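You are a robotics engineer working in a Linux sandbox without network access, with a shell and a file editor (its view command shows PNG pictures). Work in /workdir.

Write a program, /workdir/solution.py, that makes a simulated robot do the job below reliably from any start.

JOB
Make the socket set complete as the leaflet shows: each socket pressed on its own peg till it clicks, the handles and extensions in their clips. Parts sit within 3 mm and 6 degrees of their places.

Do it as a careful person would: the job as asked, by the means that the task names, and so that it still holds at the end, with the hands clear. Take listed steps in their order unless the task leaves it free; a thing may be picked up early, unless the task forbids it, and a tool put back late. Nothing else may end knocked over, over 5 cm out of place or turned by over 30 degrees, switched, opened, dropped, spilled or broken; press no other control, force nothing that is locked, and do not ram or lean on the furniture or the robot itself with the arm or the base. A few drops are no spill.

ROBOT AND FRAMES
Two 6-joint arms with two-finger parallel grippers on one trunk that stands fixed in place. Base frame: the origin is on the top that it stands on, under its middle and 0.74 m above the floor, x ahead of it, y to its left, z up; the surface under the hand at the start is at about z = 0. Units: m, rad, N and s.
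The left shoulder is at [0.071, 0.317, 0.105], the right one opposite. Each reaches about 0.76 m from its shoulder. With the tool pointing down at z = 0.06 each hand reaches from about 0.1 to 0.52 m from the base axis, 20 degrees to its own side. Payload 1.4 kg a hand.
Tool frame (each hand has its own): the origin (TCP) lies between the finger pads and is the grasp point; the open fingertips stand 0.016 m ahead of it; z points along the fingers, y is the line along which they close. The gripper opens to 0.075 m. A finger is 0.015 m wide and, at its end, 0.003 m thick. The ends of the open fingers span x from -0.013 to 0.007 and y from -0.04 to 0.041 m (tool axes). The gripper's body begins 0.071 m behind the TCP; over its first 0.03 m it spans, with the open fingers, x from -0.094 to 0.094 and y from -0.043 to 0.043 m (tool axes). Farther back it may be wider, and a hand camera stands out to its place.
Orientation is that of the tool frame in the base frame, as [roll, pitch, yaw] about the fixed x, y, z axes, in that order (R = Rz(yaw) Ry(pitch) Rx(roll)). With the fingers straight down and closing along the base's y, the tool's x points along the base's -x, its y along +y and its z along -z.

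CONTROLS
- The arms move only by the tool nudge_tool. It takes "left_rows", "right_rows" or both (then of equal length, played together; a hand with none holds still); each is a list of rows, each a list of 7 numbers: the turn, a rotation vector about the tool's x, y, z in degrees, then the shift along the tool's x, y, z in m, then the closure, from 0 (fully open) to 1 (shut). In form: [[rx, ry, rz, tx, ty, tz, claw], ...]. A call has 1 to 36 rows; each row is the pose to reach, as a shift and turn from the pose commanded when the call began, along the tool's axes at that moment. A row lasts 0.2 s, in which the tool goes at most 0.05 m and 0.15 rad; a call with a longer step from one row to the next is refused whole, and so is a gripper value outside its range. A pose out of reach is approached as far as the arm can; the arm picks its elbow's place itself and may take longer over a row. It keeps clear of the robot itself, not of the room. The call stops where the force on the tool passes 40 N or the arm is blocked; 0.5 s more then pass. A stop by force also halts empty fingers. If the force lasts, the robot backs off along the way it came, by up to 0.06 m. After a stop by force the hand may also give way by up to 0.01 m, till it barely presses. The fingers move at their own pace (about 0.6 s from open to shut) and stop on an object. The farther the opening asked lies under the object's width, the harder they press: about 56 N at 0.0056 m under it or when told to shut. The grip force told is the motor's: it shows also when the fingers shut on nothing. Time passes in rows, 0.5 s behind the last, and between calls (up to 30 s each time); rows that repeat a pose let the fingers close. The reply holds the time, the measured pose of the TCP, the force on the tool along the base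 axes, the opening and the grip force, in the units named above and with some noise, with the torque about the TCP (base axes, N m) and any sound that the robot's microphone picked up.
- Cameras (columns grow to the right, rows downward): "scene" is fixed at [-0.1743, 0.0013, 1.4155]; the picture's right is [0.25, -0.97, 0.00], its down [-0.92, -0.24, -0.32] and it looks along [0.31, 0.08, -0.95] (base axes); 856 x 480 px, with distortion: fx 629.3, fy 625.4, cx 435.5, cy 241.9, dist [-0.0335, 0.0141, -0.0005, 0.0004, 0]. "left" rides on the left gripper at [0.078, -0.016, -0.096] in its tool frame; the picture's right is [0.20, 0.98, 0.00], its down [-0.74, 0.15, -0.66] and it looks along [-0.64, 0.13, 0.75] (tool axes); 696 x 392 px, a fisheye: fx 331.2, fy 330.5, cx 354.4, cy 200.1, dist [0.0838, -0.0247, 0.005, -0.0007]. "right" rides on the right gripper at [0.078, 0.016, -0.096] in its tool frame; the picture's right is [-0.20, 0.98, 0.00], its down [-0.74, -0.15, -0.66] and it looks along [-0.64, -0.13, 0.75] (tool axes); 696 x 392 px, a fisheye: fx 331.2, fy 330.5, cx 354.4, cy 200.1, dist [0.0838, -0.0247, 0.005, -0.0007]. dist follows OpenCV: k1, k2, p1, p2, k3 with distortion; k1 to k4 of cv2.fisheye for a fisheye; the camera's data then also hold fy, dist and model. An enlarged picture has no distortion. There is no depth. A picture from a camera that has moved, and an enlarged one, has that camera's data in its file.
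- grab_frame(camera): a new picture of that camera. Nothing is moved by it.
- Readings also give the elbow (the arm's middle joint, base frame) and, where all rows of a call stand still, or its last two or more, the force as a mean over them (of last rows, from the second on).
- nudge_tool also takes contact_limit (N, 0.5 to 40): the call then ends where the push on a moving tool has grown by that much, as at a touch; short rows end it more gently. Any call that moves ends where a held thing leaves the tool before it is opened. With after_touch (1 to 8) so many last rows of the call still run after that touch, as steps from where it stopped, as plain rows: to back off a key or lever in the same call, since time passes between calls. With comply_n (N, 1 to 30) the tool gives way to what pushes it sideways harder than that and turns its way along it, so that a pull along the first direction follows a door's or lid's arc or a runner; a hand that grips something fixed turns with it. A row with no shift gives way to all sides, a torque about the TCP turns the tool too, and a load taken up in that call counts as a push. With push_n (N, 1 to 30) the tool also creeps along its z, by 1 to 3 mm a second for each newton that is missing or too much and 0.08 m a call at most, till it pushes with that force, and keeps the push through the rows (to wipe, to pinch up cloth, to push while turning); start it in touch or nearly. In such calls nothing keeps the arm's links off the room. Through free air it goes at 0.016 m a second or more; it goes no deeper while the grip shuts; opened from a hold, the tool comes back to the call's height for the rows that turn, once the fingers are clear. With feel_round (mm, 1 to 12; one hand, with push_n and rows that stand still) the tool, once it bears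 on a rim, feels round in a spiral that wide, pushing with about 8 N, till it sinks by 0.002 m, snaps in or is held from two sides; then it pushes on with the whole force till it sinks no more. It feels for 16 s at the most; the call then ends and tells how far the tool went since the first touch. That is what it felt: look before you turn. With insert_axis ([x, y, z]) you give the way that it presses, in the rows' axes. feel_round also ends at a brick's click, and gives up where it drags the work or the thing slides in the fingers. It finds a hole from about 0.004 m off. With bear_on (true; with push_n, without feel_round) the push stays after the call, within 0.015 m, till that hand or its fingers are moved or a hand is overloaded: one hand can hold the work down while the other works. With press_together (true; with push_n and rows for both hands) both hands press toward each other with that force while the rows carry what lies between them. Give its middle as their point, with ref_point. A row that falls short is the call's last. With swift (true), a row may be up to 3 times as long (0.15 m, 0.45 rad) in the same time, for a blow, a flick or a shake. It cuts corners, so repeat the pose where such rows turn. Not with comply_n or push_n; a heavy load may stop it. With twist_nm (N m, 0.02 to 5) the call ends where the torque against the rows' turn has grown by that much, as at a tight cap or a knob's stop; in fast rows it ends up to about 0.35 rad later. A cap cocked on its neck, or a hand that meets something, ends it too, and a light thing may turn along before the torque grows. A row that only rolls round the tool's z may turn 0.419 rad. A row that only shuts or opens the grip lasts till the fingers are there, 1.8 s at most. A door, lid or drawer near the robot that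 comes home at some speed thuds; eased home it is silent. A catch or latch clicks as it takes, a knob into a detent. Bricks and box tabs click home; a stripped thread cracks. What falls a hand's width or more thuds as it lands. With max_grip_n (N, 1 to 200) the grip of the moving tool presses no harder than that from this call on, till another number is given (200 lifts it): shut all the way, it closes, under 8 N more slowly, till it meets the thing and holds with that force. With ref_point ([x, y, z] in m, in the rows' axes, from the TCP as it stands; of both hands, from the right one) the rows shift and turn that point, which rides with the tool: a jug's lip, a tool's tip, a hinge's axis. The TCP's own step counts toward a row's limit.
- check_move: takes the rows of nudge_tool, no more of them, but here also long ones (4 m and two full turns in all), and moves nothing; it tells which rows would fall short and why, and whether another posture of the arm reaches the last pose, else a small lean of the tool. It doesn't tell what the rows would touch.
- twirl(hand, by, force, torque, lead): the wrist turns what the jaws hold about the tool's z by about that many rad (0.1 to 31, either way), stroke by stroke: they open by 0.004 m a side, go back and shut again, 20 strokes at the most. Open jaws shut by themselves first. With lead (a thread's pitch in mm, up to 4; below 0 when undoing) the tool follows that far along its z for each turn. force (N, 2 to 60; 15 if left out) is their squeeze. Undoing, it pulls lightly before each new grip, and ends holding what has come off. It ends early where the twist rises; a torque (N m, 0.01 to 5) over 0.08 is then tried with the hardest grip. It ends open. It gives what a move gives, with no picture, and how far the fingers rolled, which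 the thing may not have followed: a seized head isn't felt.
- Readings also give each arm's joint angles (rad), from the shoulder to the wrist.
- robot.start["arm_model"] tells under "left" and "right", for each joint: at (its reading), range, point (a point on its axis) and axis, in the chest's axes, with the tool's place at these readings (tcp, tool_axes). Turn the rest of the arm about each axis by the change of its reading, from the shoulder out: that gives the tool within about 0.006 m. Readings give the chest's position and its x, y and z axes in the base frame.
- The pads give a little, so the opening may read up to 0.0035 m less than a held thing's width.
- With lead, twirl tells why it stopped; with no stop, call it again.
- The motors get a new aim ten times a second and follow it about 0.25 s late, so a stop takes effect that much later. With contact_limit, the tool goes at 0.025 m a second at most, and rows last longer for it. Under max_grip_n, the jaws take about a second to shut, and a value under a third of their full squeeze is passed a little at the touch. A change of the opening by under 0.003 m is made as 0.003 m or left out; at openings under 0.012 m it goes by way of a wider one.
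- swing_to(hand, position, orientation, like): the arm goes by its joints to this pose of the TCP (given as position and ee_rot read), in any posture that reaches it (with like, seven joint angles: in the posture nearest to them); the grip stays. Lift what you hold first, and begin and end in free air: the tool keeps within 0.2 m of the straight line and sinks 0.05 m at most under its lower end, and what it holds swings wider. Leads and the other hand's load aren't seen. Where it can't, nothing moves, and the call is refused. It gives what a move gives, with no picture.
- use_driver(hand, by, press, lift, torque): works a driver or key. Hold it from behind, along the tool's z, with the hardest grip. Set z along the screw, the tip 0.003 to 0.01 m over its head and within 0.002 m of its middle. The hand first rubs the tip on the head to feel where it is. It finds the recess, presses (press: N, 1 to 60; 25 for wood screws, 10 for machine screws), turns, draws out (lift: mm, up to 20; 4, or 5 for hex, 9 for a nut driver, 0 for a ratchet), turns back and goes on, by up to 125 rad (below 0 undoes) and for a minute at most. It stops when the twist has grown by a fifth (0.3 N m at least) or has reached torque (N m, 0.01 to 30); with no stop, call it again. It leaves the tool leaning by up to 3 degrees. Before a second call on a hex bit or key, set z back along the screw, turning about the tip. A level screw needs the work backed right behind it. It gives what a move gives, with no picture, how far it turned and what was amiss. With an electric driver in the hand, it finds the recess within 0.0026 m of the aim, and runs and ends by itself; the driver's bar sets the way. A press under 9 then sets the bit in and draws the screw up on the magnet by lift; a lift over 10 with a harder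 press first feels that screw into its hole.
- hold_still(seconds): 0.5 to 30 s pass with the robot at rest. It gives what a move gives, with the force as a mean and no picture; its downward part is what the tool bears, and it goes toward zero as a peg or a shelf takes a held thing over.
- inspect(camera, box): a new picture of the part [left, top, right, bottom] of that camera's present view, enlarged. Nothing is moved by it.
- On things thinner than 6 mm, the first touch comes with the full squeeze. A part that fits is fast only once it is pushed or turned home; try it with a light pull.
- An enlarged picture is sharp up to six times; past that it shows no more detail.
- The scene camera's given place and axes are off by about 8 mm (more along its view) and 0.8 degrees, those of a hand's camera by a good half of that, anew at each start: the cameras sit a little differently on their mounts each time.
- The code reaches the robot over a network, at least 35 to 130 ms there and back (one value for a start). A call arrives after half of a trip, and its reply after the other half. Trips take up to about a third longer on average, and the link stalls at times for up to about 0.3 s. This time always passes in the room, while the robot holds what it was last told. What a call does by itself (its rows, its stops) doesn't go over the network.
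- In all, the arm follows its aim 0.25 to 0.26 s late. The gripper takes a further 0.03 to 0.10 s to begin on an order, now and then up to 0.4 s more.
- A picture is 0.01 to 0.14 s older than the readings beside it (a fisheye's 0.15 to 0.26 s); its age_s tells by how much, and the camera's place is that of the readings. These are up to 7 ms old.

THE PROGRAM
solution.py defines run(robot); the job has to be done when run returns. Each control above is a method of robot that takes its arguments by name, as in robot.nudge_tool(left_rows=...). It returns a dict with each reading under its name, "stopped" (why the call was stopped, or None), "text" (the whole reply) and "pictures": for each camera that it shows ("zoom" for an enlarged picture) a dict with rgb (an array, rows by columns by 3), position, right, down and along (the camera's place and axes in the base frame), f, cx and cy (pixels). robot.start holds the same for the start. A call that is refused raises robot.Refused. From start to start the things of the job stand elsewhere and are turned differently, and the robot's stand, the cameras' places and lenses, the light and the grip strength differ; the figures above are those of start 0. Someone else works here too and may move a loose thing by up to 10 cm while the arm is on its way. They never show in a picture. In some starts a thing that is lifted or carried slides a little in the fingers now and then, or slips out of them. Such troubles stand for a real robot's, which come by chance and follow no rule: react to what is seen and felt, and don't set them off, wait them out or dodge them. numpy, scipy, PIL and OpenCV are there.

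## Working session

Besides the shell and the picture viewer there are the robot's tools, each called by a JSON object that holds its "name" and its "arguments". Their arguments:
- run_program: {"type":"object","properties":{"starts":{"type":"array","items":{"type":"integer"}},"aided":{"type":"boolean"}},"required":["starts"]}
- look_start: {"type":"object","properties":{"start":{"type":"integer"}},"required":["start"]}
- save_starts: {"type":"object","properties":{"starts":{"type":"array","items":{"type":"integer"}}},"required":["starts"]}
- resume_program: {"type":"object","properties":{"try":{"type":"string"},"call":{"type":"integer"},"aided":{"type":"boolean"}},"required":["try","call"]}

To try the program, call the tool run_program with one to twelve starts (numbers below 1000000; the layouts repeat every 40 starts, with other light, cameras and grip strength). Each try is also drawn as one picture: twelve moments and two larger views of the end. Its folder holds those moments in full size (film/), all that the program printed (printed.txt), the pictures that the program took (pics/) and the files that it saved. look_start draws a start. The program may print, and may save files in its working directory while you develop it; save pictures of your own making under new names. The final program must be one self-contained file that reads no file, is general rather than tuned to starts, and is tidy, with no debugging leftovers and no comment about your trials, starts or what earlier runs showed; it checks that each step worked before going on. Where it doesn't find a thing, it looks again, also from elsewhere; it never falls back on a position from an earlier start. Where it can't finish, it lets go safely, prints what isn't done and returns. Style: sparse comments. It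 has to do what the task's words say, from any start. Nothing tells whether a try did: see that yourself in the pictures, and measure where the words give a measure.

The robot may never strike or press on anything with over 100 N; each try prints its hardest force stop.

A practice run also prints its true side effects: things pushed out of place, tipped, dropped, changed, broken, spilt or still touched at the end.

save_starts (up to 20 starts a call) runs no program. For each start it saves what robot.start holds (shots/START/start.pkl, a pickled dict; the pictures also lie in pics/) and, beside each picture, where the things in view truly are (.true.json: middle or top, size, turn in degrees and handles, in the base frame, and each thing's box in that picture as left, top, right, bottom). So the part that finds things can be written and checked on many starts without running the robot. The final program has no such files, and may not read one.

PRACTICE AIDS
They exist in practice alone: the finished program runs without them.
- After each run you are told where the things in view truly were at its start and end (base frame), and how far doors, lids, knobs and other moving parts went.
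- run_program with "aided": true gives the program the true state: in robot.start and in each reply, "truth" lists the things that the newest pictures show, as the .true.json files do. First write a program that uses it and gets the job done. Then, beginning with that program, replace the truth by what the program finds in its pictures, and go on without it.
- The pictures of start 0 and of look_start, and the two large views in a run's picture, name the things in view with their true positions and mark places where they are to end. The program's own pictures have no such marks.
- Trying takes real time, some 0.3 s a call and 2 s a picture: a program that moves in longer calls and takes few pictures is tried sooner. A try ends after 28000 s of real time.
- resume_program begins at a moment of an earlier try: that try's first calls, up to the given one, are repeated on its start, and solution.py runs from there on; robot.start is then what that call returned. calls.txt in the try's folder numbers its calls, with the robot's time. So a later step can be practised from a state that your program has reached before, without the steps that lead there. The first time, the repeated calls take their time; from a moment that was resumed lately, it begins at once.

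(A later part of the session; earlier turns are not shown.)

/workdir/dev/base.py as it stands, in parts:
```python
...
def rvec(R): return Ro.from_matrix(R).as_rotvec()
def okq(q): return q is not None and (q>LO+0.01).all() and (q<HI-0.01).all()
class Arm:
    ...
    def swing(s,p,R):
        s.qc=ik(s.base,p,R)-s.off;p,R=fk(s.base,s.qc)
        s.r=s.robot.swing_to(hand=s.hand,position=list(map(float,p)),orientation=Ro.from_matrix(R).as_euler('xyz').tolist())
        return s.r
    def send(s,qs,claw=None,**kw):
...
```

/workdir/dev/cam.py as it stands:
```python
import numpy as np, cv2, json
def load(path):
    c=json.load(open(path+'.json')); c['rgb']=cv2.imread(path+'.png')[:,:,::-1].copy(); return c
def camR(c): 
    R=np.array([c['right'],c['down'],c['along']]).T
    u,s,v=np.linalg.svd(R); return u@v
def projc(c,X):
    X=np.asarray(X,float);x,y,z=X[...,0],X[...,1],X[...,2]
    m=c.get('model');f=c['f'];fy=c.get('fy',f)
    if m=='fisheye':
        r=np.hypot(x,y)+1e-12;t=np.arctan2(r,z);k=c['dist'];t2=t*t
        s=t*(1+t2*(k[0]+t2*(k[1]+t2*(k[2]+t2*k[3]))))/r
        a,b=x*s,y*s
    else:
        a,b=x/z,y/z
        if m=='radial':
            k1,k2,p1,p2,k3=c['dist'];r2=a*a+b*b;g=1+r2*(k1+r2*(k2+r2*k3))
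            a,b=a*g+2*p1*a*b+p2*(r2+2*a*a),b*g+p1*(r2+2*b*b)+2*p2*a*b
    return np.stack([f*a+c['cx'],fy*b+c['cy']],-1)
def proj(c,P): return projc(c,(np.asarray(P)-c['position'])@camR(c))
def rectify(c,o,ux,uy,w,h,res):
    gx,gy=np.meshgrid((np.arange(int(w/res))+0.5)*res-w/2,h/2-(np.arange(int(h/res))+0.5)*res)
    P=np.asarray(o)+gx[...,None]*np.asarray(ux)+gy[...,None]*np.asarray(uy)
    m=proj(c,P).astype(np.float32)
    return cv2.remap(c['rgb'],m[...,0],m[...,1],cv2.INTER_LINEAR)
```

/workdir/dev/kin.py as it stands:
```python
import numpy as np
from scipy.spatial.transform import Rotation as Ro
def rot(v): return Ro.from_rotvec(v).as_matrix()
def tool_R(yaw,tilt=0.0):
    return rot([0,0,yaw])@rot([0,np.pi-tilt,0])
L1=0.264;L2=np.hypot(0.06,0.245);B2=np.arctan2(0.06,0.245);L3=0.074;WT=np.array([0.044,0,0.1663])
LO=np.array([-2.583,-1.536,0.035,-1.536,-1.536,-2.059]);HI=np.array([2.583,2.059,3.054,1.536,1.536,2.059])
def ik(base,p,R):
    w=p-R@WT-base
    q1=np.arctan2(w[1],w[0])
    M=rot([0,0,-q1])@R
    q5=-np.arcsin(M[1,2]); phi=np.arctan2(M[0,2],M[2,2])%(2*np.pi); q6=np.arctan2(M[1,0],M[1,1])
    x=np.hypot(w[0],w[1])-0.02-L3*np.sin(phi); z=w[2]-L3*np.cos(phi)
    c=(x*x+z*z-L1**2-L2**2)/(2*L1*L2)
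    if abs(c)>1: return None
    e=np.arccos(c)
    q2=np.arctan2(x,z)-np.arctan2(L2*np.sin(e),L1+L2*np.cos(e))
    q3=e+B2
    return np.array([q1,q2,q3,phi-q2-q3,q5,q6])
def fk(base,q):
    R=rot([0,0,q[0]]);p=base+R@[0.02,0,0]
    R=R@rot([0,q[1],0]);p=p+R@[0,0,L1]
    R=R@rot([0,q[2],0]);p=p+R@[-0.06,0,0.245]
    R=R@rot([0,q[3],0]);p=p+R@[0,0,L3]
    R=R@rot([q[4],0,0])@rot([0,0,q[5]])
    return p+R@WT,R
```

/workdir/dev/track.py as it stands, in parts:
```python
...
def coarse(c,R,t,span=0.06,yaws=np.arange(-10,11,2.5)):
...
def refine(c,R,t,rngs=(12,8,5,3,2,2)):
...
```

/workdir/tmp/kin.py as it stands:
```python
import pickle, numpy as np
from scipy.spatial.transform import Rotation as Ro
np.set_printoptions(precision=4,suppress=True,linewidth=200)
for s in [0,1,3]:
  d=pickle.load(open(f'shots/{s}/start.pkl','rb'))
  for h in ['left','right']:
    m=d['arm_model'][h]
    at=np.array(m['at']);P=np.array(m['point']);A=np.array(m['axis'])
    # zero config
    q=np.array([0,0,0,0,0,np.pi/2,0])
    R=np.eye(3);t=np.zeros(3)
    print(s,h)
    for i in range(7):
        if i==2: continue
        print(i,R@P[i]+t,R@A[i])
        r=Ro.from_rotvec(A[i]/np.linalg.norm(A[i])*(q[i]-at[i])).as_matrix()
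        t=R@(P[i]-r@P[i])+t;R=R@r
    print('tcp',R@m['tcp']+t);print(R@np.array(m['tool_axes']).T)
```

View /workdir/tmp/a.png

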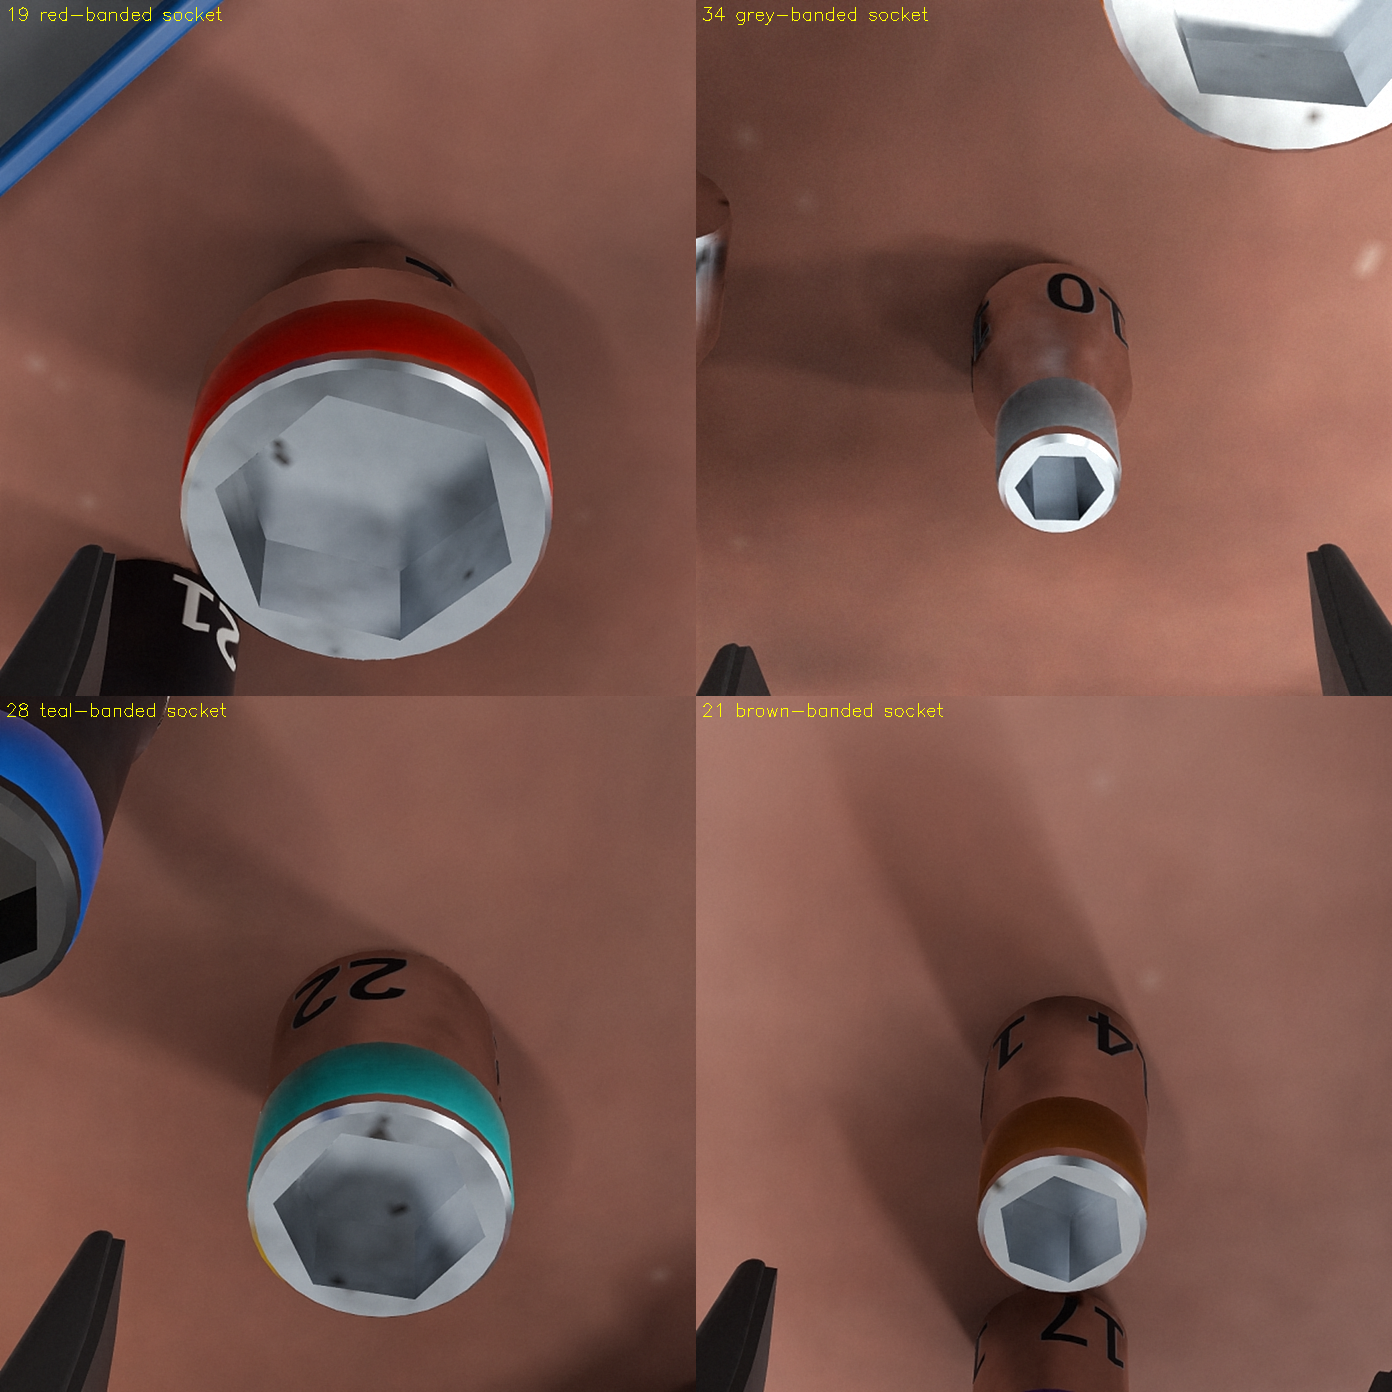

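```bash
cd /workdir; python -c "
import pickle
p=pickle.load(open('runs/007_start11/log.pkl','rb'))[0]
for i,x in enumerate(p): print(i,x[0],list(x[-1]['pictures'].keys()),end=' | ')
"; cat dev/exp3.py | head -40
```

```text
0 above ['right'] | 1 above ['zoom'] | 2 near ['right'] | 3 near ['zoom'] | 4 down ['right'] | 5 down ['zoom'] | 6 grip ['right'] | 7 grip ['zoom'] | 8 up ['right'] | 9 up ['zoom'] | 10 over ['right'] | 11 over ['zoom'] | 12 low ['right'] | 13 low ['zoom'] | 14 pushed ['right'] | 15 pushed ['zoom'] | 16 after ['right'] | 17 after ['zoom'] | 18 above ['right'] | 19 above ['zoom'] | 20 near ['right'] | 21 near ['zoom'] | 22 down ['right'] | 23 down ['zoom'] | 24 grip ['right'] | 25 grip ['zoom'] | 26 up ['right'] | 27 up ['zoom'] | 28 over ['right'] | 29 over ['zoom'] | 30 low ['right'] | 31 low ['zoom'] | 32 pushed ['right'] | 33 pushed ['zoom'] | 34 after ['right'] | 35 after ['zoom'] | def run(robot):
    a=Arm(robot,'right');a.off=np.array([25,-14,31,-24,38,6])*1e-3
    pics=[]
    def snap(tag,zoom=True):
        r=robot.grab_frame(camera='right');pics.append((tag,a.r,r))
        if zoom: pics.append((tag,a.r,robot.inspect(camera='right',box=[270,70,440,240])))
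    def truth(n):
        t=[t for t in robot.grab_frame(camera='scene')['truth'] if t['name'].startswith(n)]
        print('   TRUTH',t);return t
    a.swing(np.array([0.30,-0.36,0.12]),tool_R(-0.3,0.15))
    for name,src,peg,yaw0,yaw1 in [('blue',(0.213,-0.467),(83.7,78),-0.8,0.0),('orange',(0.112,-0.496),(-96.7,78),-1.3,0.3)]:
        R=tool_R(yaw0,0.15)
        a.go([*src,0.10],R,claw=0.0);a.show('above');snap('above')
        a.go([*src,0.06],R,step=0.01);a.show('near');snap('near')
        a.go([*src,0.032],R,step=0.01);a.show('down');snap('down')
        a.send([a.qc]*4,claw=1.0);a.show('grip');snap('grip')
        a.go([*src,0.11],R);a.show('up');snap('up')
        R=tool_R(yaw1,0.15);dst=np.array([0.286+peg[1]*1e-3,-0.222-peg[0]*1e-3])
        a.go([*dst,0.11],R);a.show('over');snap('over')
        a.go([*dst,0.068],R,step=0.01);a.show('low')
        a.go([*dst,0.066],R,step=0.01);a.show('low');snap('low');truth(name)
        ax=R.T@[0,0,-1]
        a.send([a.qc]*4,push_n=20,feel_round=5,insert_axis=ax.tolist());a.show('feel');print(a.r['text']);snap('pushed');truth(name)
        a.send([a.qc]*4,claw=0.5 if name=='blue' else 0.2);a.show('open');truth(name)
        a.qc=a.q()
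        a.go([*dst,0.11],R);a.show('up');snap('after');truth(name)
        a.swing(np.array([0.30,-0.36,0.12]),tool_R(-0.3,0.15))
    pickle.dump((pics,a.log),open('log.pkl','wb'))
```

```bash
cd /workdir; python - <<'E'
import pickle,cv2,numpy as np
p=pickle.load(open('/workdir/runs/007_start11/log.pkl','rb'))[0]
g=lambda i:list(p[i][-1]['pictures'].values())[0]['rgb'][:,:,::-1]
cv2.imwrite('tmp/a.png',np.vstack([np.hstack([g(12),g(30)]),np.hstack([g(13),g(31)])]))
E
```

```text
(no output)
```

View /workdir/tmp/a.png

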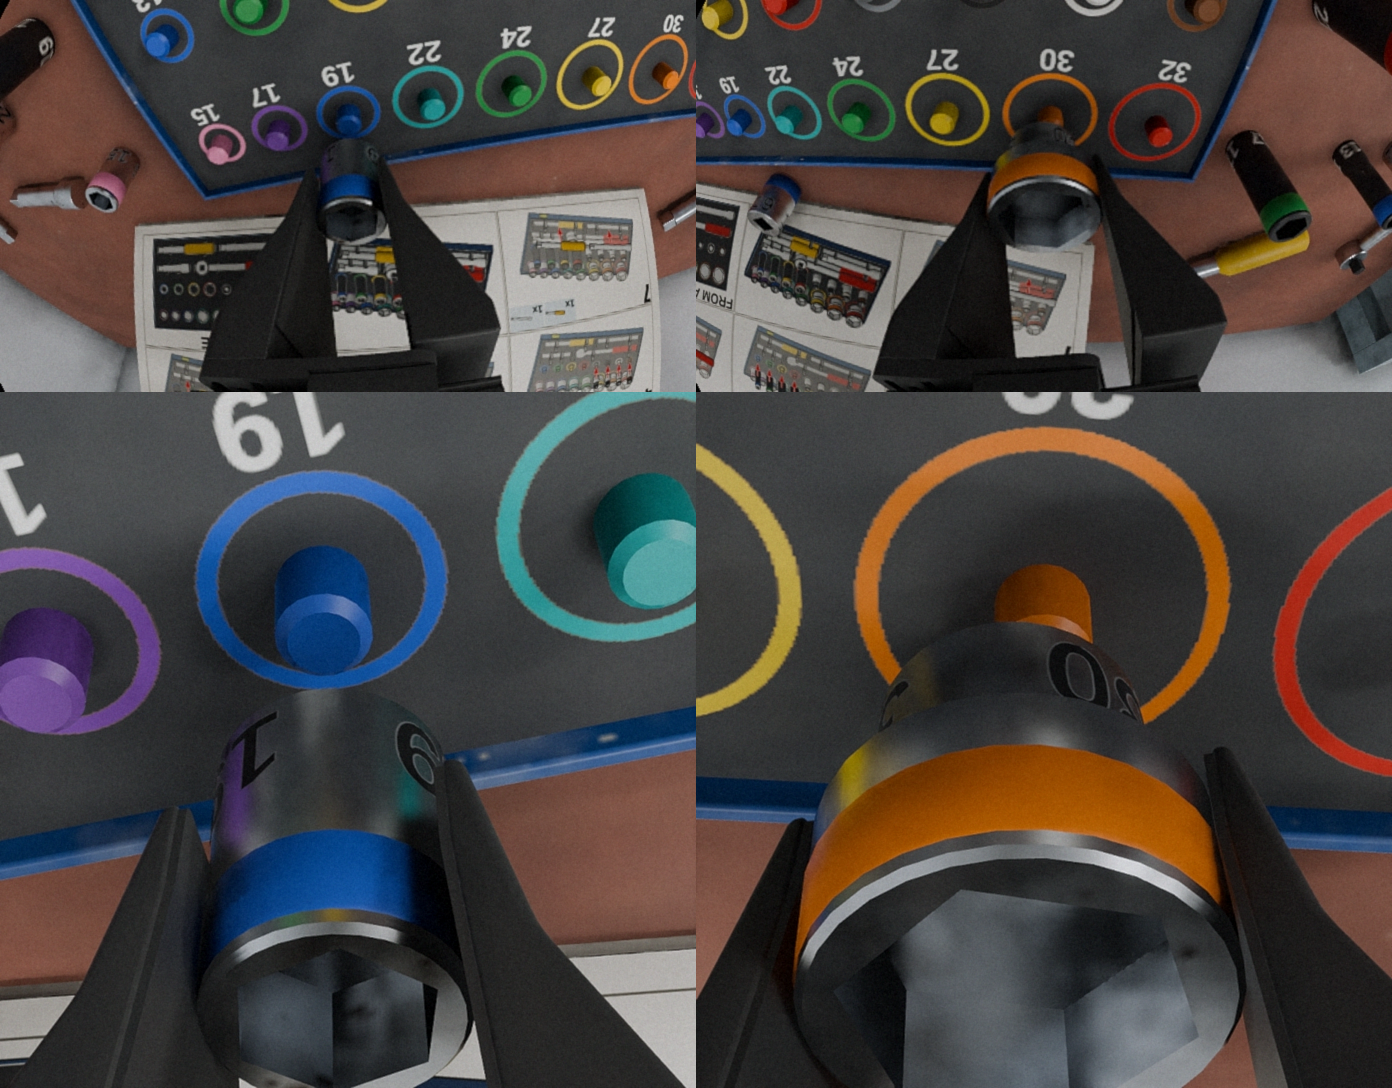

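```bash
cd /workdir; cat > tmp/geo.py <<'E'
import sys;sys.path.insert(0,'dev')
import pickle,cv2,numpy as np,glob
from cam import *;from kin import *
from scipy.optimize import least_squares
SZ=dict(red=32,orange=30,yellow=27,green=24,teal=22,blue=19,purple=17,pink=15,brown=14,white=13,black=12,grey=10)
rows=[]
p,th,s=pickle.load(open('runs/010_start0/log.pkl','rb'))
for x in p:
    if 'zoom' not in x[-1]['pictures']: continue
    c=x[-1]['pictures']['zoom'];n=x[0].split('-')[0];R=(1.33*SZ[n]+2)/2e3;H=.042 if SZ[n]>=24 else .038
    im=c['rgb'].astype(float);top=np.array(th[x[0]]['centre'])*[1,1,0]+[0,0,H]
    m=((im[...,2]>=im[...,0]-4)&(im[...,0]>0.72*im[...,2])&(im[...,1]>0.8*im[...,2])&(im[...,1]<1.1*im[...,2])&(im[...,2]>(115 if n in('grey',) else 70))).astype(np.uint8)
    k,lab,st,ce=cv2.connectedComponentsWithStats(m);u=proj(c,top)
    i=min((j for j in range(1,k) if st[j,4]>2000),key=lambda j:np.hypot(*(ce[j]-u)))
    h=cv2.convexHull(np.argwhere(lab==i)[:,::-1].astype(np.int32))[:,0].astype(float)
    Rc=camR(c);rays=np.c_[(h[:,0]-c['cx'])/c['f'],(h[:,1]-c['cy'])/c['f'],np.ones(len(h))]
    X0=(top-c['position'])@Rc;a0=Rc[2]
    def res(v):
        a=rot([v[3],v[4],0])@a0;X=v[:3];P=rays*((X@a)/(rays@a))[:,None]
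        return np.r_[(np.linalg.norm(P-X,axis=1)-R)*1e3,v[3:]*3]
    v=least_squares(res,np.r_[X0,0,0],loss='soft_l1',f_scale=0.05).x
    a=rot([v[3],v[4],0])@a0;X=v[:3];e1=-X-a*(-X@a);e1/=np.linalg.norm(e1);e2=np.cross(a,e1)
    print(n,'dist',np.linalg.norm(X).round(4),np.linalg.norm(X0).round(4),np.degrees(v[3:]).round(1),'inc',np.degrees(np.arccos(-X@a/np.linalg.norm(X))).round(1))
    ph,z=np.meshgrid(np.radians(np.linspace(-75,75,130)),np.arange(2,-48,-0.1)*1e-3)
    P=X+R*(np.cos(ph)[...,None]*e1+np.sin(ph)[...,None]*e2)+z[...,None]*a
    mm=projc(c,P).astype(np.float32);o=cv2.remap(c['rgb'],mm[...,0],mm[...,1],1)[:,:,::-1].copy()
    pr=o[:,50:80].astype(float).mean(1);g=np.linalg.norm(pr[3:]-pr[:-3],axis=1)
    pk=[(round(2-(j+1.5)*.1,1),int(g[j])) for j in range(2,len(g)-2) if g[j]==g[max(j-5,0):j+6].max() and g[j]>6];print('   ',pk)
    for zz in range(0,48,5): cv2.line(o,(0,20+zz*10),(8,20+zz*10),(0,255,255))
    rows.append(o)
cv2.imwrite('tmp/a.png',np.hstack(rows))
E
python tmp/geo.py
```

```text
red dist 0.1879 0.1869 [-2.  -1.5] inc 35.7
    [(0.1, 82), (-1.7, 34), (-13.5, 37), (-21.5, 28), (-23.8, 6)]
brown dist 0.1903 0.1903 [-1.  -0.8] inc 36.6
    [(-0.1, 80), (-1.9, 31), (-13.0, 44), (-38.4, 33)]
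yellow dist 0.1861 0.1872 [-1.1 -1.4] inc 36.7
    [(-0.1, 111), (-1.8, 87), (-13.1, 15), (-21.2, 35), (-22.8, 25), (-30.0, 21), (-31.5, 26), (-33.6, 6)]
purple dist 0.1894 0.1902 [-0.7 -0.7] inc 36.7
    [(-0.1, 128), (-1.8, 33), (-12.9, 31), (-24.0, 42), (-25.5, 26), (-36.6, 31)]
teal dist 0.1846 0.1868 [-1.2 -0.7] inc 36.0
    [(-0.1, 120), (-1.8, 62), (-13.1, 28), (-23.5, 24), (-25.1, 13), (-26.4, 14), (-32.6, 27), (-34.1, 37), (-36.4, 13), (-37.2, 7)]
black dist 0.1874 0.1891 [-0.5 -0.3] inc 37.0
    [(-0.1, 131), (-1.9, 82), (-12.8, 72), (-28.1, 18), (-29.8, 10), (-36.1, 30), (-37.5, 28), (-40.0, 11)]
grey dist 0.1969 0.1903 [ 0.7 -0.9] inc 37.1
    [(-0.1, 184), (-1.7, 46), (-7.8, 6), (-12.5, 12), (-29.6, 10), (-38.4, 9), (-41.2, 34), (-42.4, 7)]
orange dist 0.1948 0.1844 [-0.4 -0.4] inc 36.0
    [(0.0, 69), (-1.7, 54), (-13.1, 21)]
green dist 0.1938 0.1842 [-0.6 -0.1] inc 35.5
    [(0.0, 185), (-1.7, 45), (-13.1, 20), (-25.0, 16), (-26.5, 9), (-27.7, 7), (-33.9, 18), (-35.2, 23), (-37.4, 8)]
white dist 0.1932 0.1868 [0.7 0.1] inc 36.5
    [(-0.1, 216), (-1.7, 209), (-3.7, 7), (-4.6, 8), (-10.0, 11), (-12.4, 118), (-26.2, 6), (-30.6, 9), (-37.5, 29)]
pink dist 0.1986 0.189 [-0.2  1. ] inc 34.7
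    [(-0.1, 184), (-1.8, 112), (-4.2, 8), (-13.1, 36), (-24.9, 18), (-30.4, 20), (-33.0, 21), (-34.4, 37), (-37.8, 6)]
blue dist 0.1952 0.1877 [-0.5  0.3] inc 36.1
    [(-0.1, 215), (-1.8, 59), (-12.8, 33), (-24.1, 7), (-36.5, 39)]
```

View /workdir/tmp/a.png

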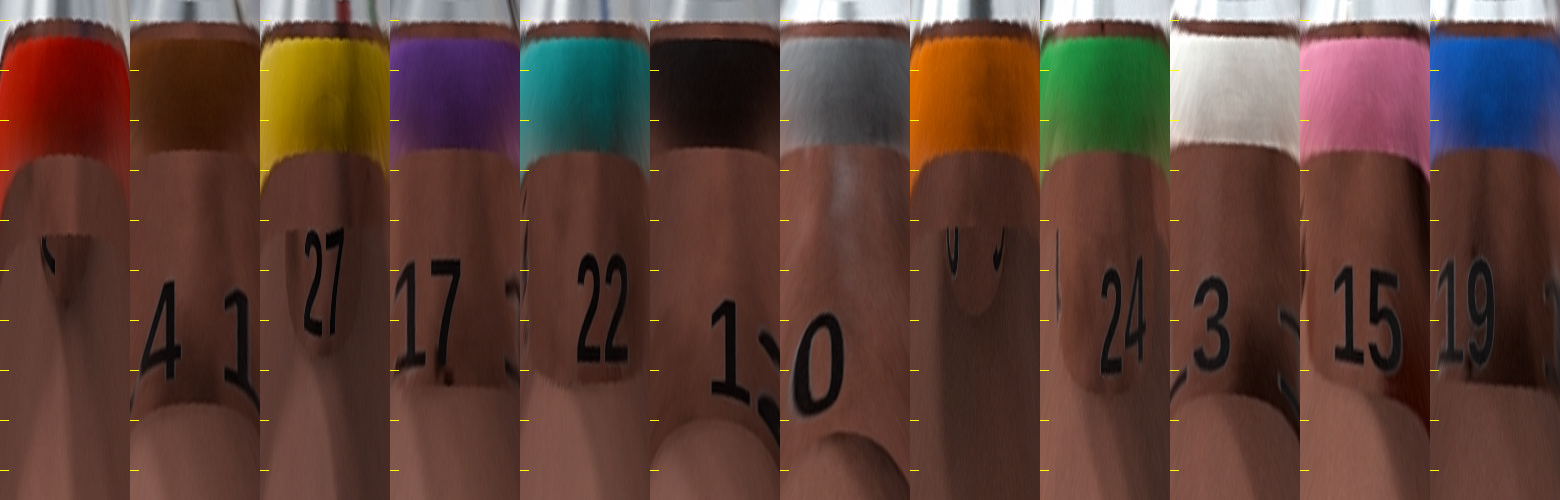

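```bash
cd /workdir; python - <<'E'
import pickle,cv2,numpy as np
ims=[]
for r in('010_start0','010_start13','010_start25'):
  p=pickle.load(open(f'/workdir/runs/{r}/log.pkl','rb'))[0]
  for x in p:
    if 'handle' in x[0] or 'extension' in x[0]:
        im=list(x[-1]['pictures'].values())[0]['rgb'][:,:,::-1].copy()[:330,130:570]; cv2.putText(im,x[0],(5,20),0,0.6,(0,255,255),1);ims.append(im)
while len(ims)%4: ims.append(ims[0]*0)
cv2.imwrite('/workdir/tmp/a.png',np.vstack([np.hstack(ims[i:i+4]) for i in range(0,len(ims),4)]))
E
```

```text
(no output)
```

View /workdir/tmp/a.png

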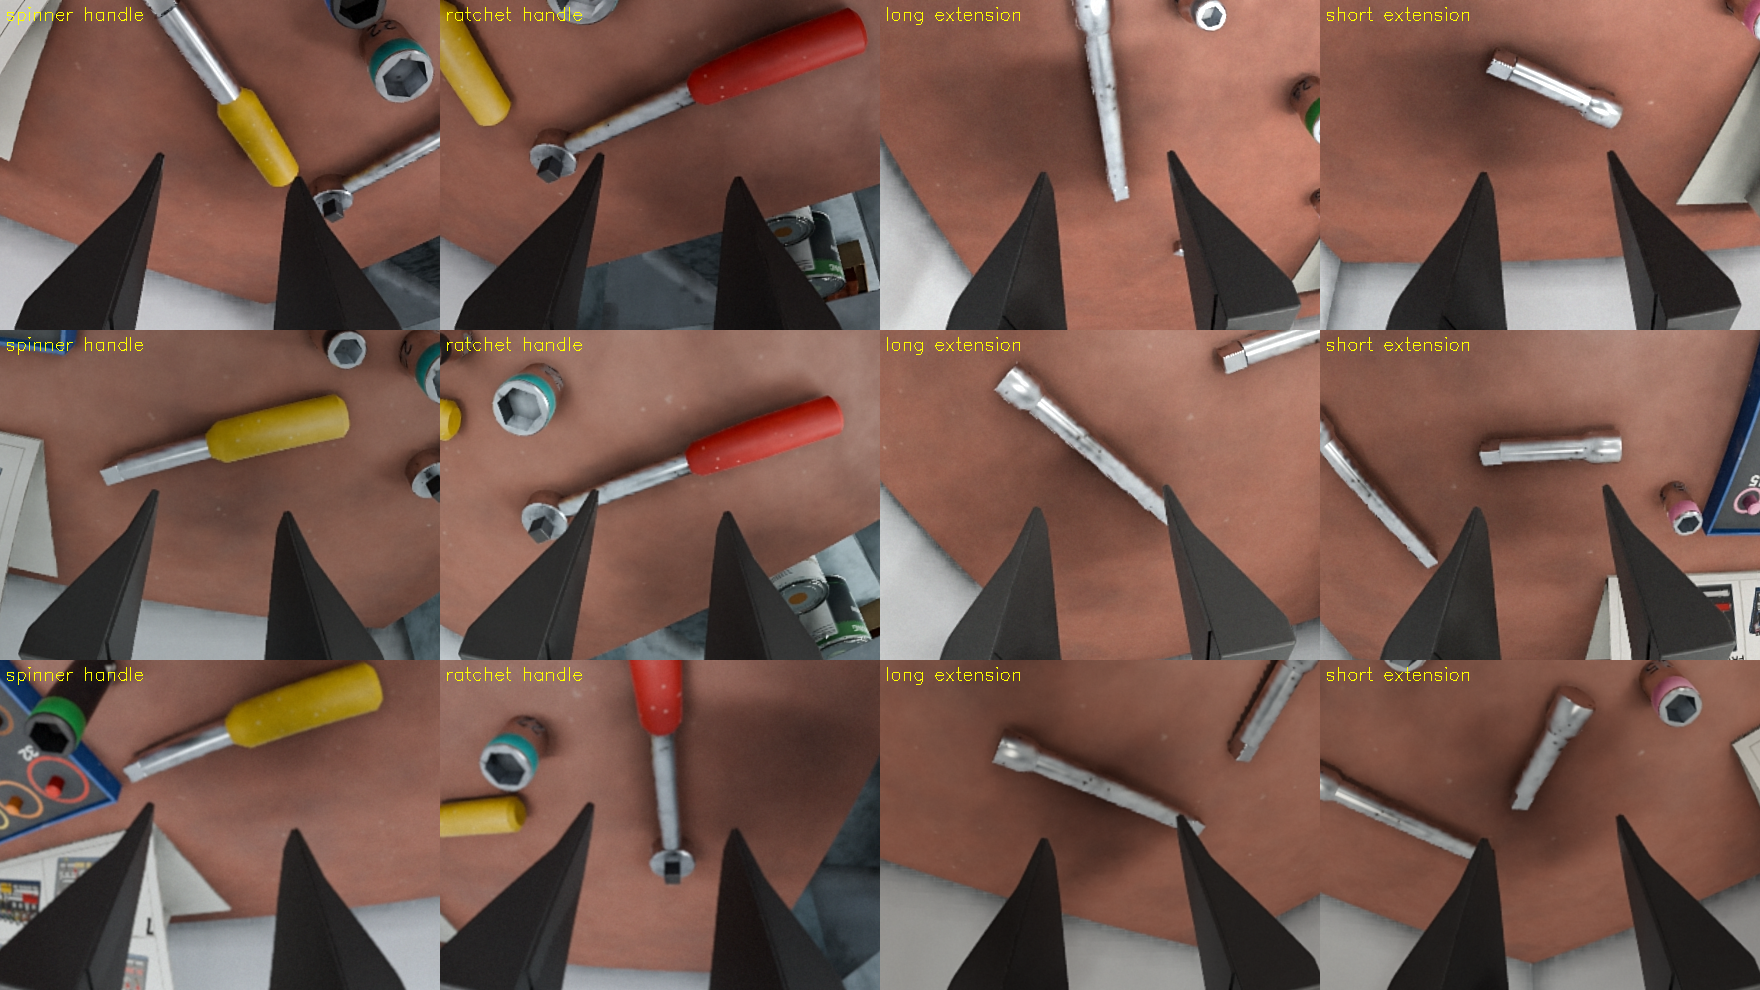

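```bash
cd /workdir; cat > dev/exp6.py <<'E'
def run(robot):
    th={t['name']:t for t in robot.start['truth']};c=th['socket holder']['centre']
    h='left' if c[1]>0 else 'right'
    a=Arm(robot,h);d=np.array(c[:2])+[0.04,0]-a.base[:2];ang=np.arctan2(d[1],d[0])
    a.swing(np.array([c[0]+0.04,c[1],0.10]),tool_R(ang*0.5,0.15));a.claw=0.9
    q0=a.qc.copy();pics=[]
    for j in range(6):
        for s in [-40,-25,-15,-8,0,6,12,18,24,30,36,42,36,30,24,18,12,6,0,-6,-12,-18,-24,-30,-36,-20,0]:
            q=q0.copy();q[j]+=s*1e-3;a.send([q,q])
            pics.append(((j,s),h,a.r,a.qc,robot.grab_frame(camera=h)))
    pickle.dump((pics,th,None),open('log.pkl','wb'))
E
cat dev/kin.py dev/cam.py dev/base.py dev/exp6.py > solution.py
```

```text
(no output)
```

{"name": "run_program", "arguments": {"starts": [11,0], "aided": true}}

```text
start 11: the program ran to its end; ended at 168 s after 325 calls; force stops 0; side effects: none; picture: runs/011_start11/film.png
truly, at the start (base frame, m): socket holder middle [0.286, -0.222, 0.018], turned -90.0 degrees; ratchet handle middle [0.402, 0.241, 0.017], turned -13.0 degrees; short extension middle [0.363, -0.553, 0.01], turned -100.0 degrees; long extension middle [0.319, -0.677, 0.009], turned -2.0 degrees; spinner handle middle [0.497, 0.035, 0.013], turned -58.0 degrees; red-banded socket middle [0.102, -0.048, 0.021], turned -121.0 degrees; orange-banded socket middle [0.112, -0.496, 0.021], turned 19.0 degrees; yellow-banded socket middle [0.178, 0.009, 0.021], turned 34.0 degrees; green-banded socket middle [0.291, -0.536, 0.021], turned 71.0 degrees; teal-banded socket middle [0.359, 0.15, 0.019], turned -123.0 degrees; blue-banded socket middle [0.213, -0.467, 0.019], turned -88.0 degrees; purple-banded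 socket middle [0.175, 0.172, 0.019], turned 4.0 degrees; pink-banded socket middle [0.362, -0.457, 0.019], turned 121.0 degrees; brown-banded socket middle [0.193, 0.088, 0.019], turned -26.0 degrees; white-banded socket middle [0.232, -0.544, 0.019], turned -53.0 degrees; black-banded socket middle [0.25, 0.152, 0.019], turned 126.0 degrees
truly, at the end (base frame, m): socket holder middle [0.286, -0.222, 0.018], turned -90.0 degrees; ratchet handle middle [0.402, 0.241, 0.017], turned -13.0 degrees; short extension middle [0.363, -0.553, 0.01], turned -100.0 degrees; long extension middle [0.319, -0.677, 0.009], turned -2.0 degrees; spinner handle middle [0.497, 0.035, 0.013], turned -58.0 degrees; red-banded socket middle [0.102, -0.048, 0.021], turned -121.0 degrees; orange-banded socket middle [0.112, -0.496, 0.021], turned 19.0 degrees; yellow-banded socket middle [0.178, 0.009, 0.021], turned 34.0 degrees; green-banded socket middle [0.291, -0.536, 0.021], turned 71.0 degrees; teal-banded socket middle [0.359, 0.15, 0.019], turned -123.0 degrees; blue-banded socket middle [0.213, -0.467, 0.019], turned -88.0 degrees; purple-banded socket middle [0.175, 0.172, 0.019], turned 4.0 degrees; pink-banded socket middle [0.362, -0.457, 0.019], turned 121.0 degrees; brown-banded socket middle [0.193, 0.088, 0.019], turned -26.0 degrees; white-banded socket middle [0.232, -0.544, 0.019], turned -53.0 degrees; black-banded socket middle [0.25, 0.152, 0.019], turned 126.0 degrees

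start 0: the program ran to its end; ended at 197 s after 325 calls; force stops 0; side effects: none; picture: runs/011_start0/film.png
truly, at the start (base frame, m): socket holder middle [0.267, 0.187, 0.018], turned -95.0 degrees; ratchet handle middle [0.374, 0.636, 0.017], turned -2.0 degrees; short extension middle [0.468, -0.165, 0.01], turned -117.0 degrees; long extension middle [0.287, -0.26, 0.009], turned 2.0 degrees; spinner handle middle [0.445, 0.507, 0.013], turned -113.0 degrees; red-banded socket middle [0.222, 0.426, 0.021], turned -90.0 degrees; orange-banded socket middle [0.149, -0.202, 0.021], turned 10.0 degrees; yellow-banded socket middle [0.296, 0.497, 0.021], turned 79.0 degrees; green-banded socket middle [0.285, -0.113, 0.021], turned 86.0 degrees; teal-banded socket middle [0.362, 0.552, 0.019], turned -141.0 degrees; blue-banded socket middle [0.156, -0.041, 0.019], turned -64.0 degrees; purple-banded socket middle [0.128, 0.504, 0.019], turned -39.0 degrees; pink-banded socket middle [0.399, -0.059, 0.019], turned 177.0 degrees; brown-banded socket middle [0.117, 0.454, 0.019], turned -64.0 degrees; white-banded socket middle [0.211, -0.071, 0.019], turned -86.0 degrees; black-banded socket middle [0.186, 0.571, 0.019], turned 136.0 degrees
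truly, at the end (base frame, m): socket holder middle [0.267, 0.187, 0.018], turned -95.0 degrees; ratchet handle middle [0.374, 0.636, 0.017], turned -2.0 degrees; short extension middle [0.468, -0.165, 0.01], turned -117.0 degrees; long extension middle [0.287, -0.26, 0.009], turned 2.0 degrees; spinner handle middle [0.445, 0.507, 0.013], turned -113.0 degrees; red-banded socket middle [0.222, 0.426, 0.021], turned -90.0 degrees; orange-banded socket middle [0.149, -0.202, 0.021], turned 10.0 degrees; yellow-banded socket middle [0.296, 0.497, 0.021], turned 79.0 degrees; green-banded socket middle [0.285, -0.113, 0.021], turned 86.0 degrees; teal-banded socket middle [0.362, 0.552, 0.019], turned -141.0 degrees; blue-banded socket middle [0.156, -0.041, 0.019], turned -64.0 degrees; purple-banded socket middle [0.128, 0.504, 0.019], turned -39.0 degrees; pink-banded socket middle [0.399, -0.059, 0.019], turned 177.0 degrees; brown-banded socket middle [0.117, 0.454, 0.019], turned -64.0 degrees; white-banded socket middle [0.211, -0.071, 0.019], turned -86.0 degrees; black-banded socket middle [0.186, 0.571, 0.019], turned 136.0 degrees
```

```bash
cd /workdir; cat > tmp/hys.py <<'E'
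import sys;sys.path.insert(0,'dev')
import pickle,numpy as np
from cam import *;from kin import *;import track;from base import rvec
import base;base.LO=LO
from scipy.spatial.transform import Rotation as Ro
out={}
for run in('011_start11','011_start0'):
    pics,th,_=pickle.load(open(f'runs/{run}/log.pkl','rb'));H=th['socket holder'];Rh=rot([0,0,np.radians(H['yaw'])]);ph=np.array(H['centre'])*[1,1,0]
    R=None;D=[]
    for (j,s),h,r,qc,g in pics:
        c=g['pictures'][h];b=np.array([0.06,0.3 if h=='left' else -0.3,0.105])
        if R is None:
            Rc=camR(c);_,R,t=track.coarse(c,Rc.T@Rh,Rc.T@(ph-c['position']))
        R,t,inf=track.refine(c,R,t,(20,12,8,5,3,2))
        q=ik(b,np.array(r[h+'_position']),Ro.from_euler('xyz',r[h+'_ee_rot']).as_matrix())
        D.append((j,s,q,qc,Rh@R.T,ph-Rh@R.T@t,camR(c),np.array(c['position']),inf['rms'],b))
    out[run]=D
pickle.dump(out,open('tmp/hys.pkl','wb'))
E
python tmp/hys.py; cat > tmp/hys2.py <<'E'
import sys;sys.path.insert(0,'dev')
import pickle,numpy as np
from kin import *;from base import rvec
np.set_printoptions(precision=0,suppress=True,linewidth=220,formatter={'float':lambda x:'%4.0f'%x})
for run,D in pickle.load(open('tmp/hys.pkl','rb')).items():
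    print(run)
    for j in range(6):
        d=[x for x in D if x[0]==j][4:];q0=d[0][3];b=d[0][9];e=np.eye(6)[j]*1e-4
        ax=rvec(fk(b,q0+e)[1]@fk(b,q0)[1].T)/1e-4
        if j==0:print('  cmd ',np.array([x[1] for x in d])*1.)
        print('J',j+1,'rd',np.array([x[2][j]-q0[j] for x in d])*1e3)
        tr=np.array([rvec(x[4]@x[6].T)@ax for x in d])*1e3
        print('  t-r ',tr-tr.mean())
E
python tmp/hys2.py
```

```text
011_start11
  cmd  [   0    6   12   18   24   30   36   42   36   30   24   18   12    6    0   -6  -12  -18  -24  -30  -36  -20    0]
J 1 rd [ -11   -5    6   10   12   17   26   33   32   28   26   22   19   11    6    2   -2  -10  -17  -22  -30  -24   -8]
  t-r  [  -5   -3   -3   -3   -3   -3   -4   -3   -3    0    3    4    3    3    3    3    3    3    4    4    3   -2   -3]
J 2 rd [ -13   -8    1    5    7   12   16   22   23   23   23   22   22   22   14   14    5   -4   -4  -12  -14  -13  -13]
  t-r  [  -1   -0   -1   -2   -2   -1   -0   -1   -1   -1   -0    0    1    1    3    1    1    1    1    1    2    0   -1]
J 3 rd [ -15   -7   -5    1   12   17   24   26   26   26   24   26   25   20   18   10    8    3  -10   -9  -23  -23  -16]
  t-r  [  -0   -2   -1   -2   -0   -1    0   -0   -0    0    0    0    1    0    1    0    1    1    1    1    1    0   -3]
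J 4 rd [ -12   -2   -2    6    8   17   24   27   30   30   30   25   25   14   13    2    2  -10  -10  -19  -20  -20  -16]
  t-r  [  -1   -2   -0   -4   -0   -1   -5   -2   -0   -0    0    1    0    1    0    1    1    3    1    2    2    2   -0]
J 5 rd [ -17   -9   -3    2   15   15   19   25   26   24   24   24   21   17    7    3   -0  -11  -12  -23  -26  -25  -11]
  t-r  [  -3   -3   -3   -3   -4   -2   -3   -3   -2   -1    1    1    2    2    4    2    3    3    3    5    3    0   -3]
J 6 rd [  -9   -2    6    6   14   23   23   30   31   31   31   29   17   17    9    2   -2  -14  -14  -23  -24  -22  -13]
  t-r  [  -0   -0   -1    1   -0   -0    0   -0    0    1   -0    0    1   -0    0    2   -0    1   -0    1   -0    0   -3]
011_start0
  cmd  [   0    6   12   18   24   30   36   42   36   30   24   18   12    6    0   -6  -12  -18  -24  -30  -36  -20    0]
J 1 rd [  -7    1    3    8   14   20   29   33   33   31   27   26   20   13    6    1   -6  -10  -18  -22  -29  -23   -8]
  t-r  [  -3   -3   -4   -4   -3   -3   -3   -3   -3    0    2    4    3    3    4    3    3    3    3    3    4   -2   -3]
J 2 rd [ -12  -11   -1    1   13   13   23   26   26   26   26   26   24   24   22   10   10    1    1   -8  -14  -14  -13]
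  t-r  [  -1   -1   -1   -1   -1   -1   -1   -1   -1   -1    0    0    1    1    1    1    1    2    1    1    1    0   -1]
J 3 rd [ -18   -9   -6    4    5   16   21   24   24   24   24   23   22   18   18    8    9   -8  -15  -16  -17  -18  -15]
  t-r  [  -1   -1   -1   -0   -1   -1    0   -0   -0    0    0    0    1    0    1    1    0    0   -0   -0    1    0   -1]
J 4 rd [ -13   -5    2    4   10   19   19   32   31   31   31   30   28   17   17   11    2   -7   -7  -17  -21  -21  -15]
  t-r  [  -0    0   -2   -0   -1   -2   -1   -1   -1   -0   -1   -0   -0    1    0    1    0    1    1    1    2    2   -0]
J 5 rd [ -10   -2    5    7   14   21   28   31   31   31   26   27   23   16   13    6   -3   -6  -11  -17  -23  -24   -8]
  t-r  [  -2   -2   -3   -2   -2   -3   -3   -2   -2   -1    1    1    2    2    1    5    3    2    2    2    4    0   -2]
J 6 rd [ -14   -5    1    2   10   19   27   28   27   26   26   25   24   16    9    9   -1  -11  -11  -20  -28  -27  -11]
  t-r  [  -1   -2   -2   -2   -2   -2   -3   -1   -1    1    1    2    1    2    2    1    1    2    1    2    2    1   -3]
```

```bash
cd /workdir; cat > dev/exp7.py <<'E'
def run(robot):
    th={t['name']:t for t in robot.start['truth']};c=np.array(th['socket holder']['centre'])
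    rng=np.random.default_rng(1);pics=[]
    arms={h:Arm(robot,h) for h in('left','right')}
    park=lambda a:a.swing(a.base*[1,1,0]+[0.17,0,0.15],tool_R(0,0.03))
    for a in arms.values(): park(a)
    for h,a in arms.items():
        n=0
        for k in range(4000):
            z=rng.uniform(0.12,0.17);yaw=rng.uniform(-2.2,2.2);tilt=rng.uniform(-0.15,0.55)
            look=c*[1,1,0]+[rng.uniform(-.07,.07),rng.uniform(-.17,.17),0]
            p=look-np.array([np.cos(yaw),np.sin(yaw),0])*rng.uniform(0,0.12)*(1+2*tilt)+[0,0,z]
            R=rot(np.r_[rng.normal(0,0.1,2),0])@tool_R(yaw,tilt);q=ik(a.base,p,R)
            if not okq(q) or p[0]<0.2 or p[0]>c[0]+0.1 or np.hypot(*(p-a.base)[:2])<0.15 or np.hypot(p[0]-0.2,p[1]+a.base[1])<0.22: continue
            q0=a.q();m=int(np.ceil(max(abs(q-q0).max()/0.05,2)))
            qs=[q0+(q-q0)*k/m for k in range(1,m+1)]
            if min(fk(a.base,x)[0][2] for x in qs)<0.11: continue
            qs+=qs[-1:]
            for i in range(0,len(qs),36): a.send(qs[i:i+36],claw=0.95)
            pics.append((n,h,a.r,a.qc,robot.grab_frame(camera=h)));n+=1
            if n>=45: break
        park(a)
    pickle.dump((pics,th,None),open('log.pkl','wb'))
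E
cat dev/kin.py dev/cam.py dev/base.py dev/exp7.py > solution.py
```

```text
(no output)
```

{"name": "run_program", "arguments": {"starts": [3,7], "aided": true}}

```text
start 3: the program ran to its end; ended at 482 s after 197 calls; force stops 0; side effects: none; picture: runs/012_start3/film.png
truly, at the start (base frame, m): socket holder middle [0.34, -0.211, 0.018], turned -91.0 degrees; ratchet handle middle [0.439, 0.227, 0.017], turned -1.0 degrees; short extension middle [0.346, -0.567, 0.01], turned -82.0 degrees; long extension middle [0.388, -0.689, 0.009], turned 26.0 degrees; spinner handle middle [0.439, 0.084, 0.013], turned -101.0 degrees; red-banded socket middle [0.132, -0.004, 0.021], turned -58.0 degrees; orange-banded socket middle [0.085, -0.547, 0.021], turned 10.0 degrees; yellow-banded socket middle [0.276, 0.093, 0.021], turned 60.0 degrees; green-banded socket middle [0.291, -0.512, 0.021], turned 81.0 degrees; teal-banded socket middle [0.355, 0.14, 0.019], turned -133.0 degrees; blue-banded socket middle [0.129, -0.439, 0.019], turned -90.0 degrees; purple-banded socket middle [0.1, 0.157, 0.019], turned -25.0 degrees; pink-banded socket middle [0.441, -0.46, 0.019], turned 144.0 degrees; brown-banded socket middle [0.139, 0.092, 0.019], turned -58.0 degrees; white-banded socket middle [0.24, -0.437, 0.019], turned -69.0 degrees; black-banded socket middle [0.242, 0.18, 0.019], turned 78.0 degrees
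truly, at the end (base frame, m): socket holder middle [0.34, -0.211, 0.018], turned -91.0 degrees; ratchet handle middle [0.439, 0.227, 0.017], turned -1.0 degrees; short extension middle [0.346, -0.567, 0.01], turned -82.0 degrees; long extension middle [0.388, -0.689, 0.009], turned 26.0 degrees; spinner handle middle [0.439, 0.084, 0.013], turned -101.0 degrees; red-banded socket middle [0.132, -0.004, 0.021], turned -58.0 degrees; orange-banded socket middle [0.085, -0.547, 0.021], turned 10.0 degrees; yellow-banded socket middle [0.276, 0.093, 0.021], turned 60.0 degrees; green-banded socket middle [0.291, -0.512, 0.021], turned 81.0 degrees; teal-banded socket middle [0.355, 0.14, 0.019], turned -133.0 degrees; blue-banded socket middle [0.129, -0.439, 0.019], turned -90.0 degrees; purple-banded socket middle [0.1, 0.157, 0.019], turned -25.0 degrees; pink-banded socket middle [0.441, -0.46, 0.019], turned 144.0 degrees; brown-banded socket middle [0.139, 0.092, 0.019], turned -58.0 degrees; white-banded socket middle [0.24, -0.437, 0.019], turned -69.0 degrees; black-banded socket middle [0.242, 0.18, 0.019], turned 78.0 degrees

start 7: the program ran to its end; ended at 479 s after 196 calls; force stops 0; side effects: none; picture: runs/012_start7/film.png
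truly, at the start (base frame, m): socket holder middle [0.313, -0.025, 0.018], turned -88.0 degrees; ratchet handle middle [0.247, 0.441, 0.017], turned -9.0 degrees; short extension middle [0.427, -0.331, 0.01], turned -104.0 degrees; long extension middle [0.414, -0.486, 0.009], turned 25.0 degrees; spinner handle middle [0.446, 0.301, 0.013], turned -95.0 degrees; red-banded socket middle [0.124, 0.102, 0.021], turned -70.0 degrees; orange-banded socket middle [0.176, -0.391, 0.021], turned -34.0 degrees; yellow-banded socket middle [0.289, 0.294, 0.021], turned 69.0 degrees; green-banded socket middle [0.303, -0.321, 0.021], turned 71.0 degrees; teal-banded socket middle [0.355, 0.34, 0.019], turned -154.0 degrees; blue-banded socket middle [0.149, -0.205, 0.019], turned -126.0 degrees; purple-banded socket middle [0.167, 0.284, 0.019], turned -24.0 degrees; pink-banded socket middle [0.422, -0.255, 0.019], turned 172.0 degrees; brown-banded socket middle [0.141, 0.179, 0.019], turned -56.0 degrees; white-banded socket middle [0.204, -0.259, 0.019], turned -46.0 degrees; black-banded socket middle [0.282, 0.372, 0.019], turned 137.0 degrees
truly, at the end (base frame, m): socket holder middle [0.313, -0.025, 0.018], turned -88.0 degrees; ratchet handle middle [0.247, 0.441, 0.017], turned -9.0 degrees; short extension middle [0.427, -0.331, 0.01], turned -104.0 degrees; long extension middle [0.414, -0.486, 0.009], turned 25.0 degrees; spinner handle middle [0.446, 0.301, 0.013], turned -95.0 degrees; red-banded socket middle [0.124, 0.102, 0.021], turned -70.0 degrees; orange-banded socket middle [0.176, -0.391, 0.021], turned -34.0 degrees; yellow-banded socket middle [0.289, 0.294, 0.021], turned 69.0 degrees; green-banded socket middle [0.303, -0.321, 0.021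], turned 71.0 degrees; teal-banded socket middle [0.355, 0.34, 0.019], turned -154.0 degrees; blue-banded socket middle [0.149, -0.205, 0.019], turned -126.0 degrees; purple-banded socket middle [0.167, 0.284, 0.019], turned -24.0 degrees; pink-banded socket middle [0.422, -0.255, 0.019], turned 172.0 degrees; brown-banded socket middle [0.141, 0.179, 0.019], turned -56.0 degrees; white-banded socket middle [0.204, -0.259, 0.019], turned -46.0 degrees; black-banded socket middle [0.282, 0.372, 0.019], turned 137.0 degrees
```

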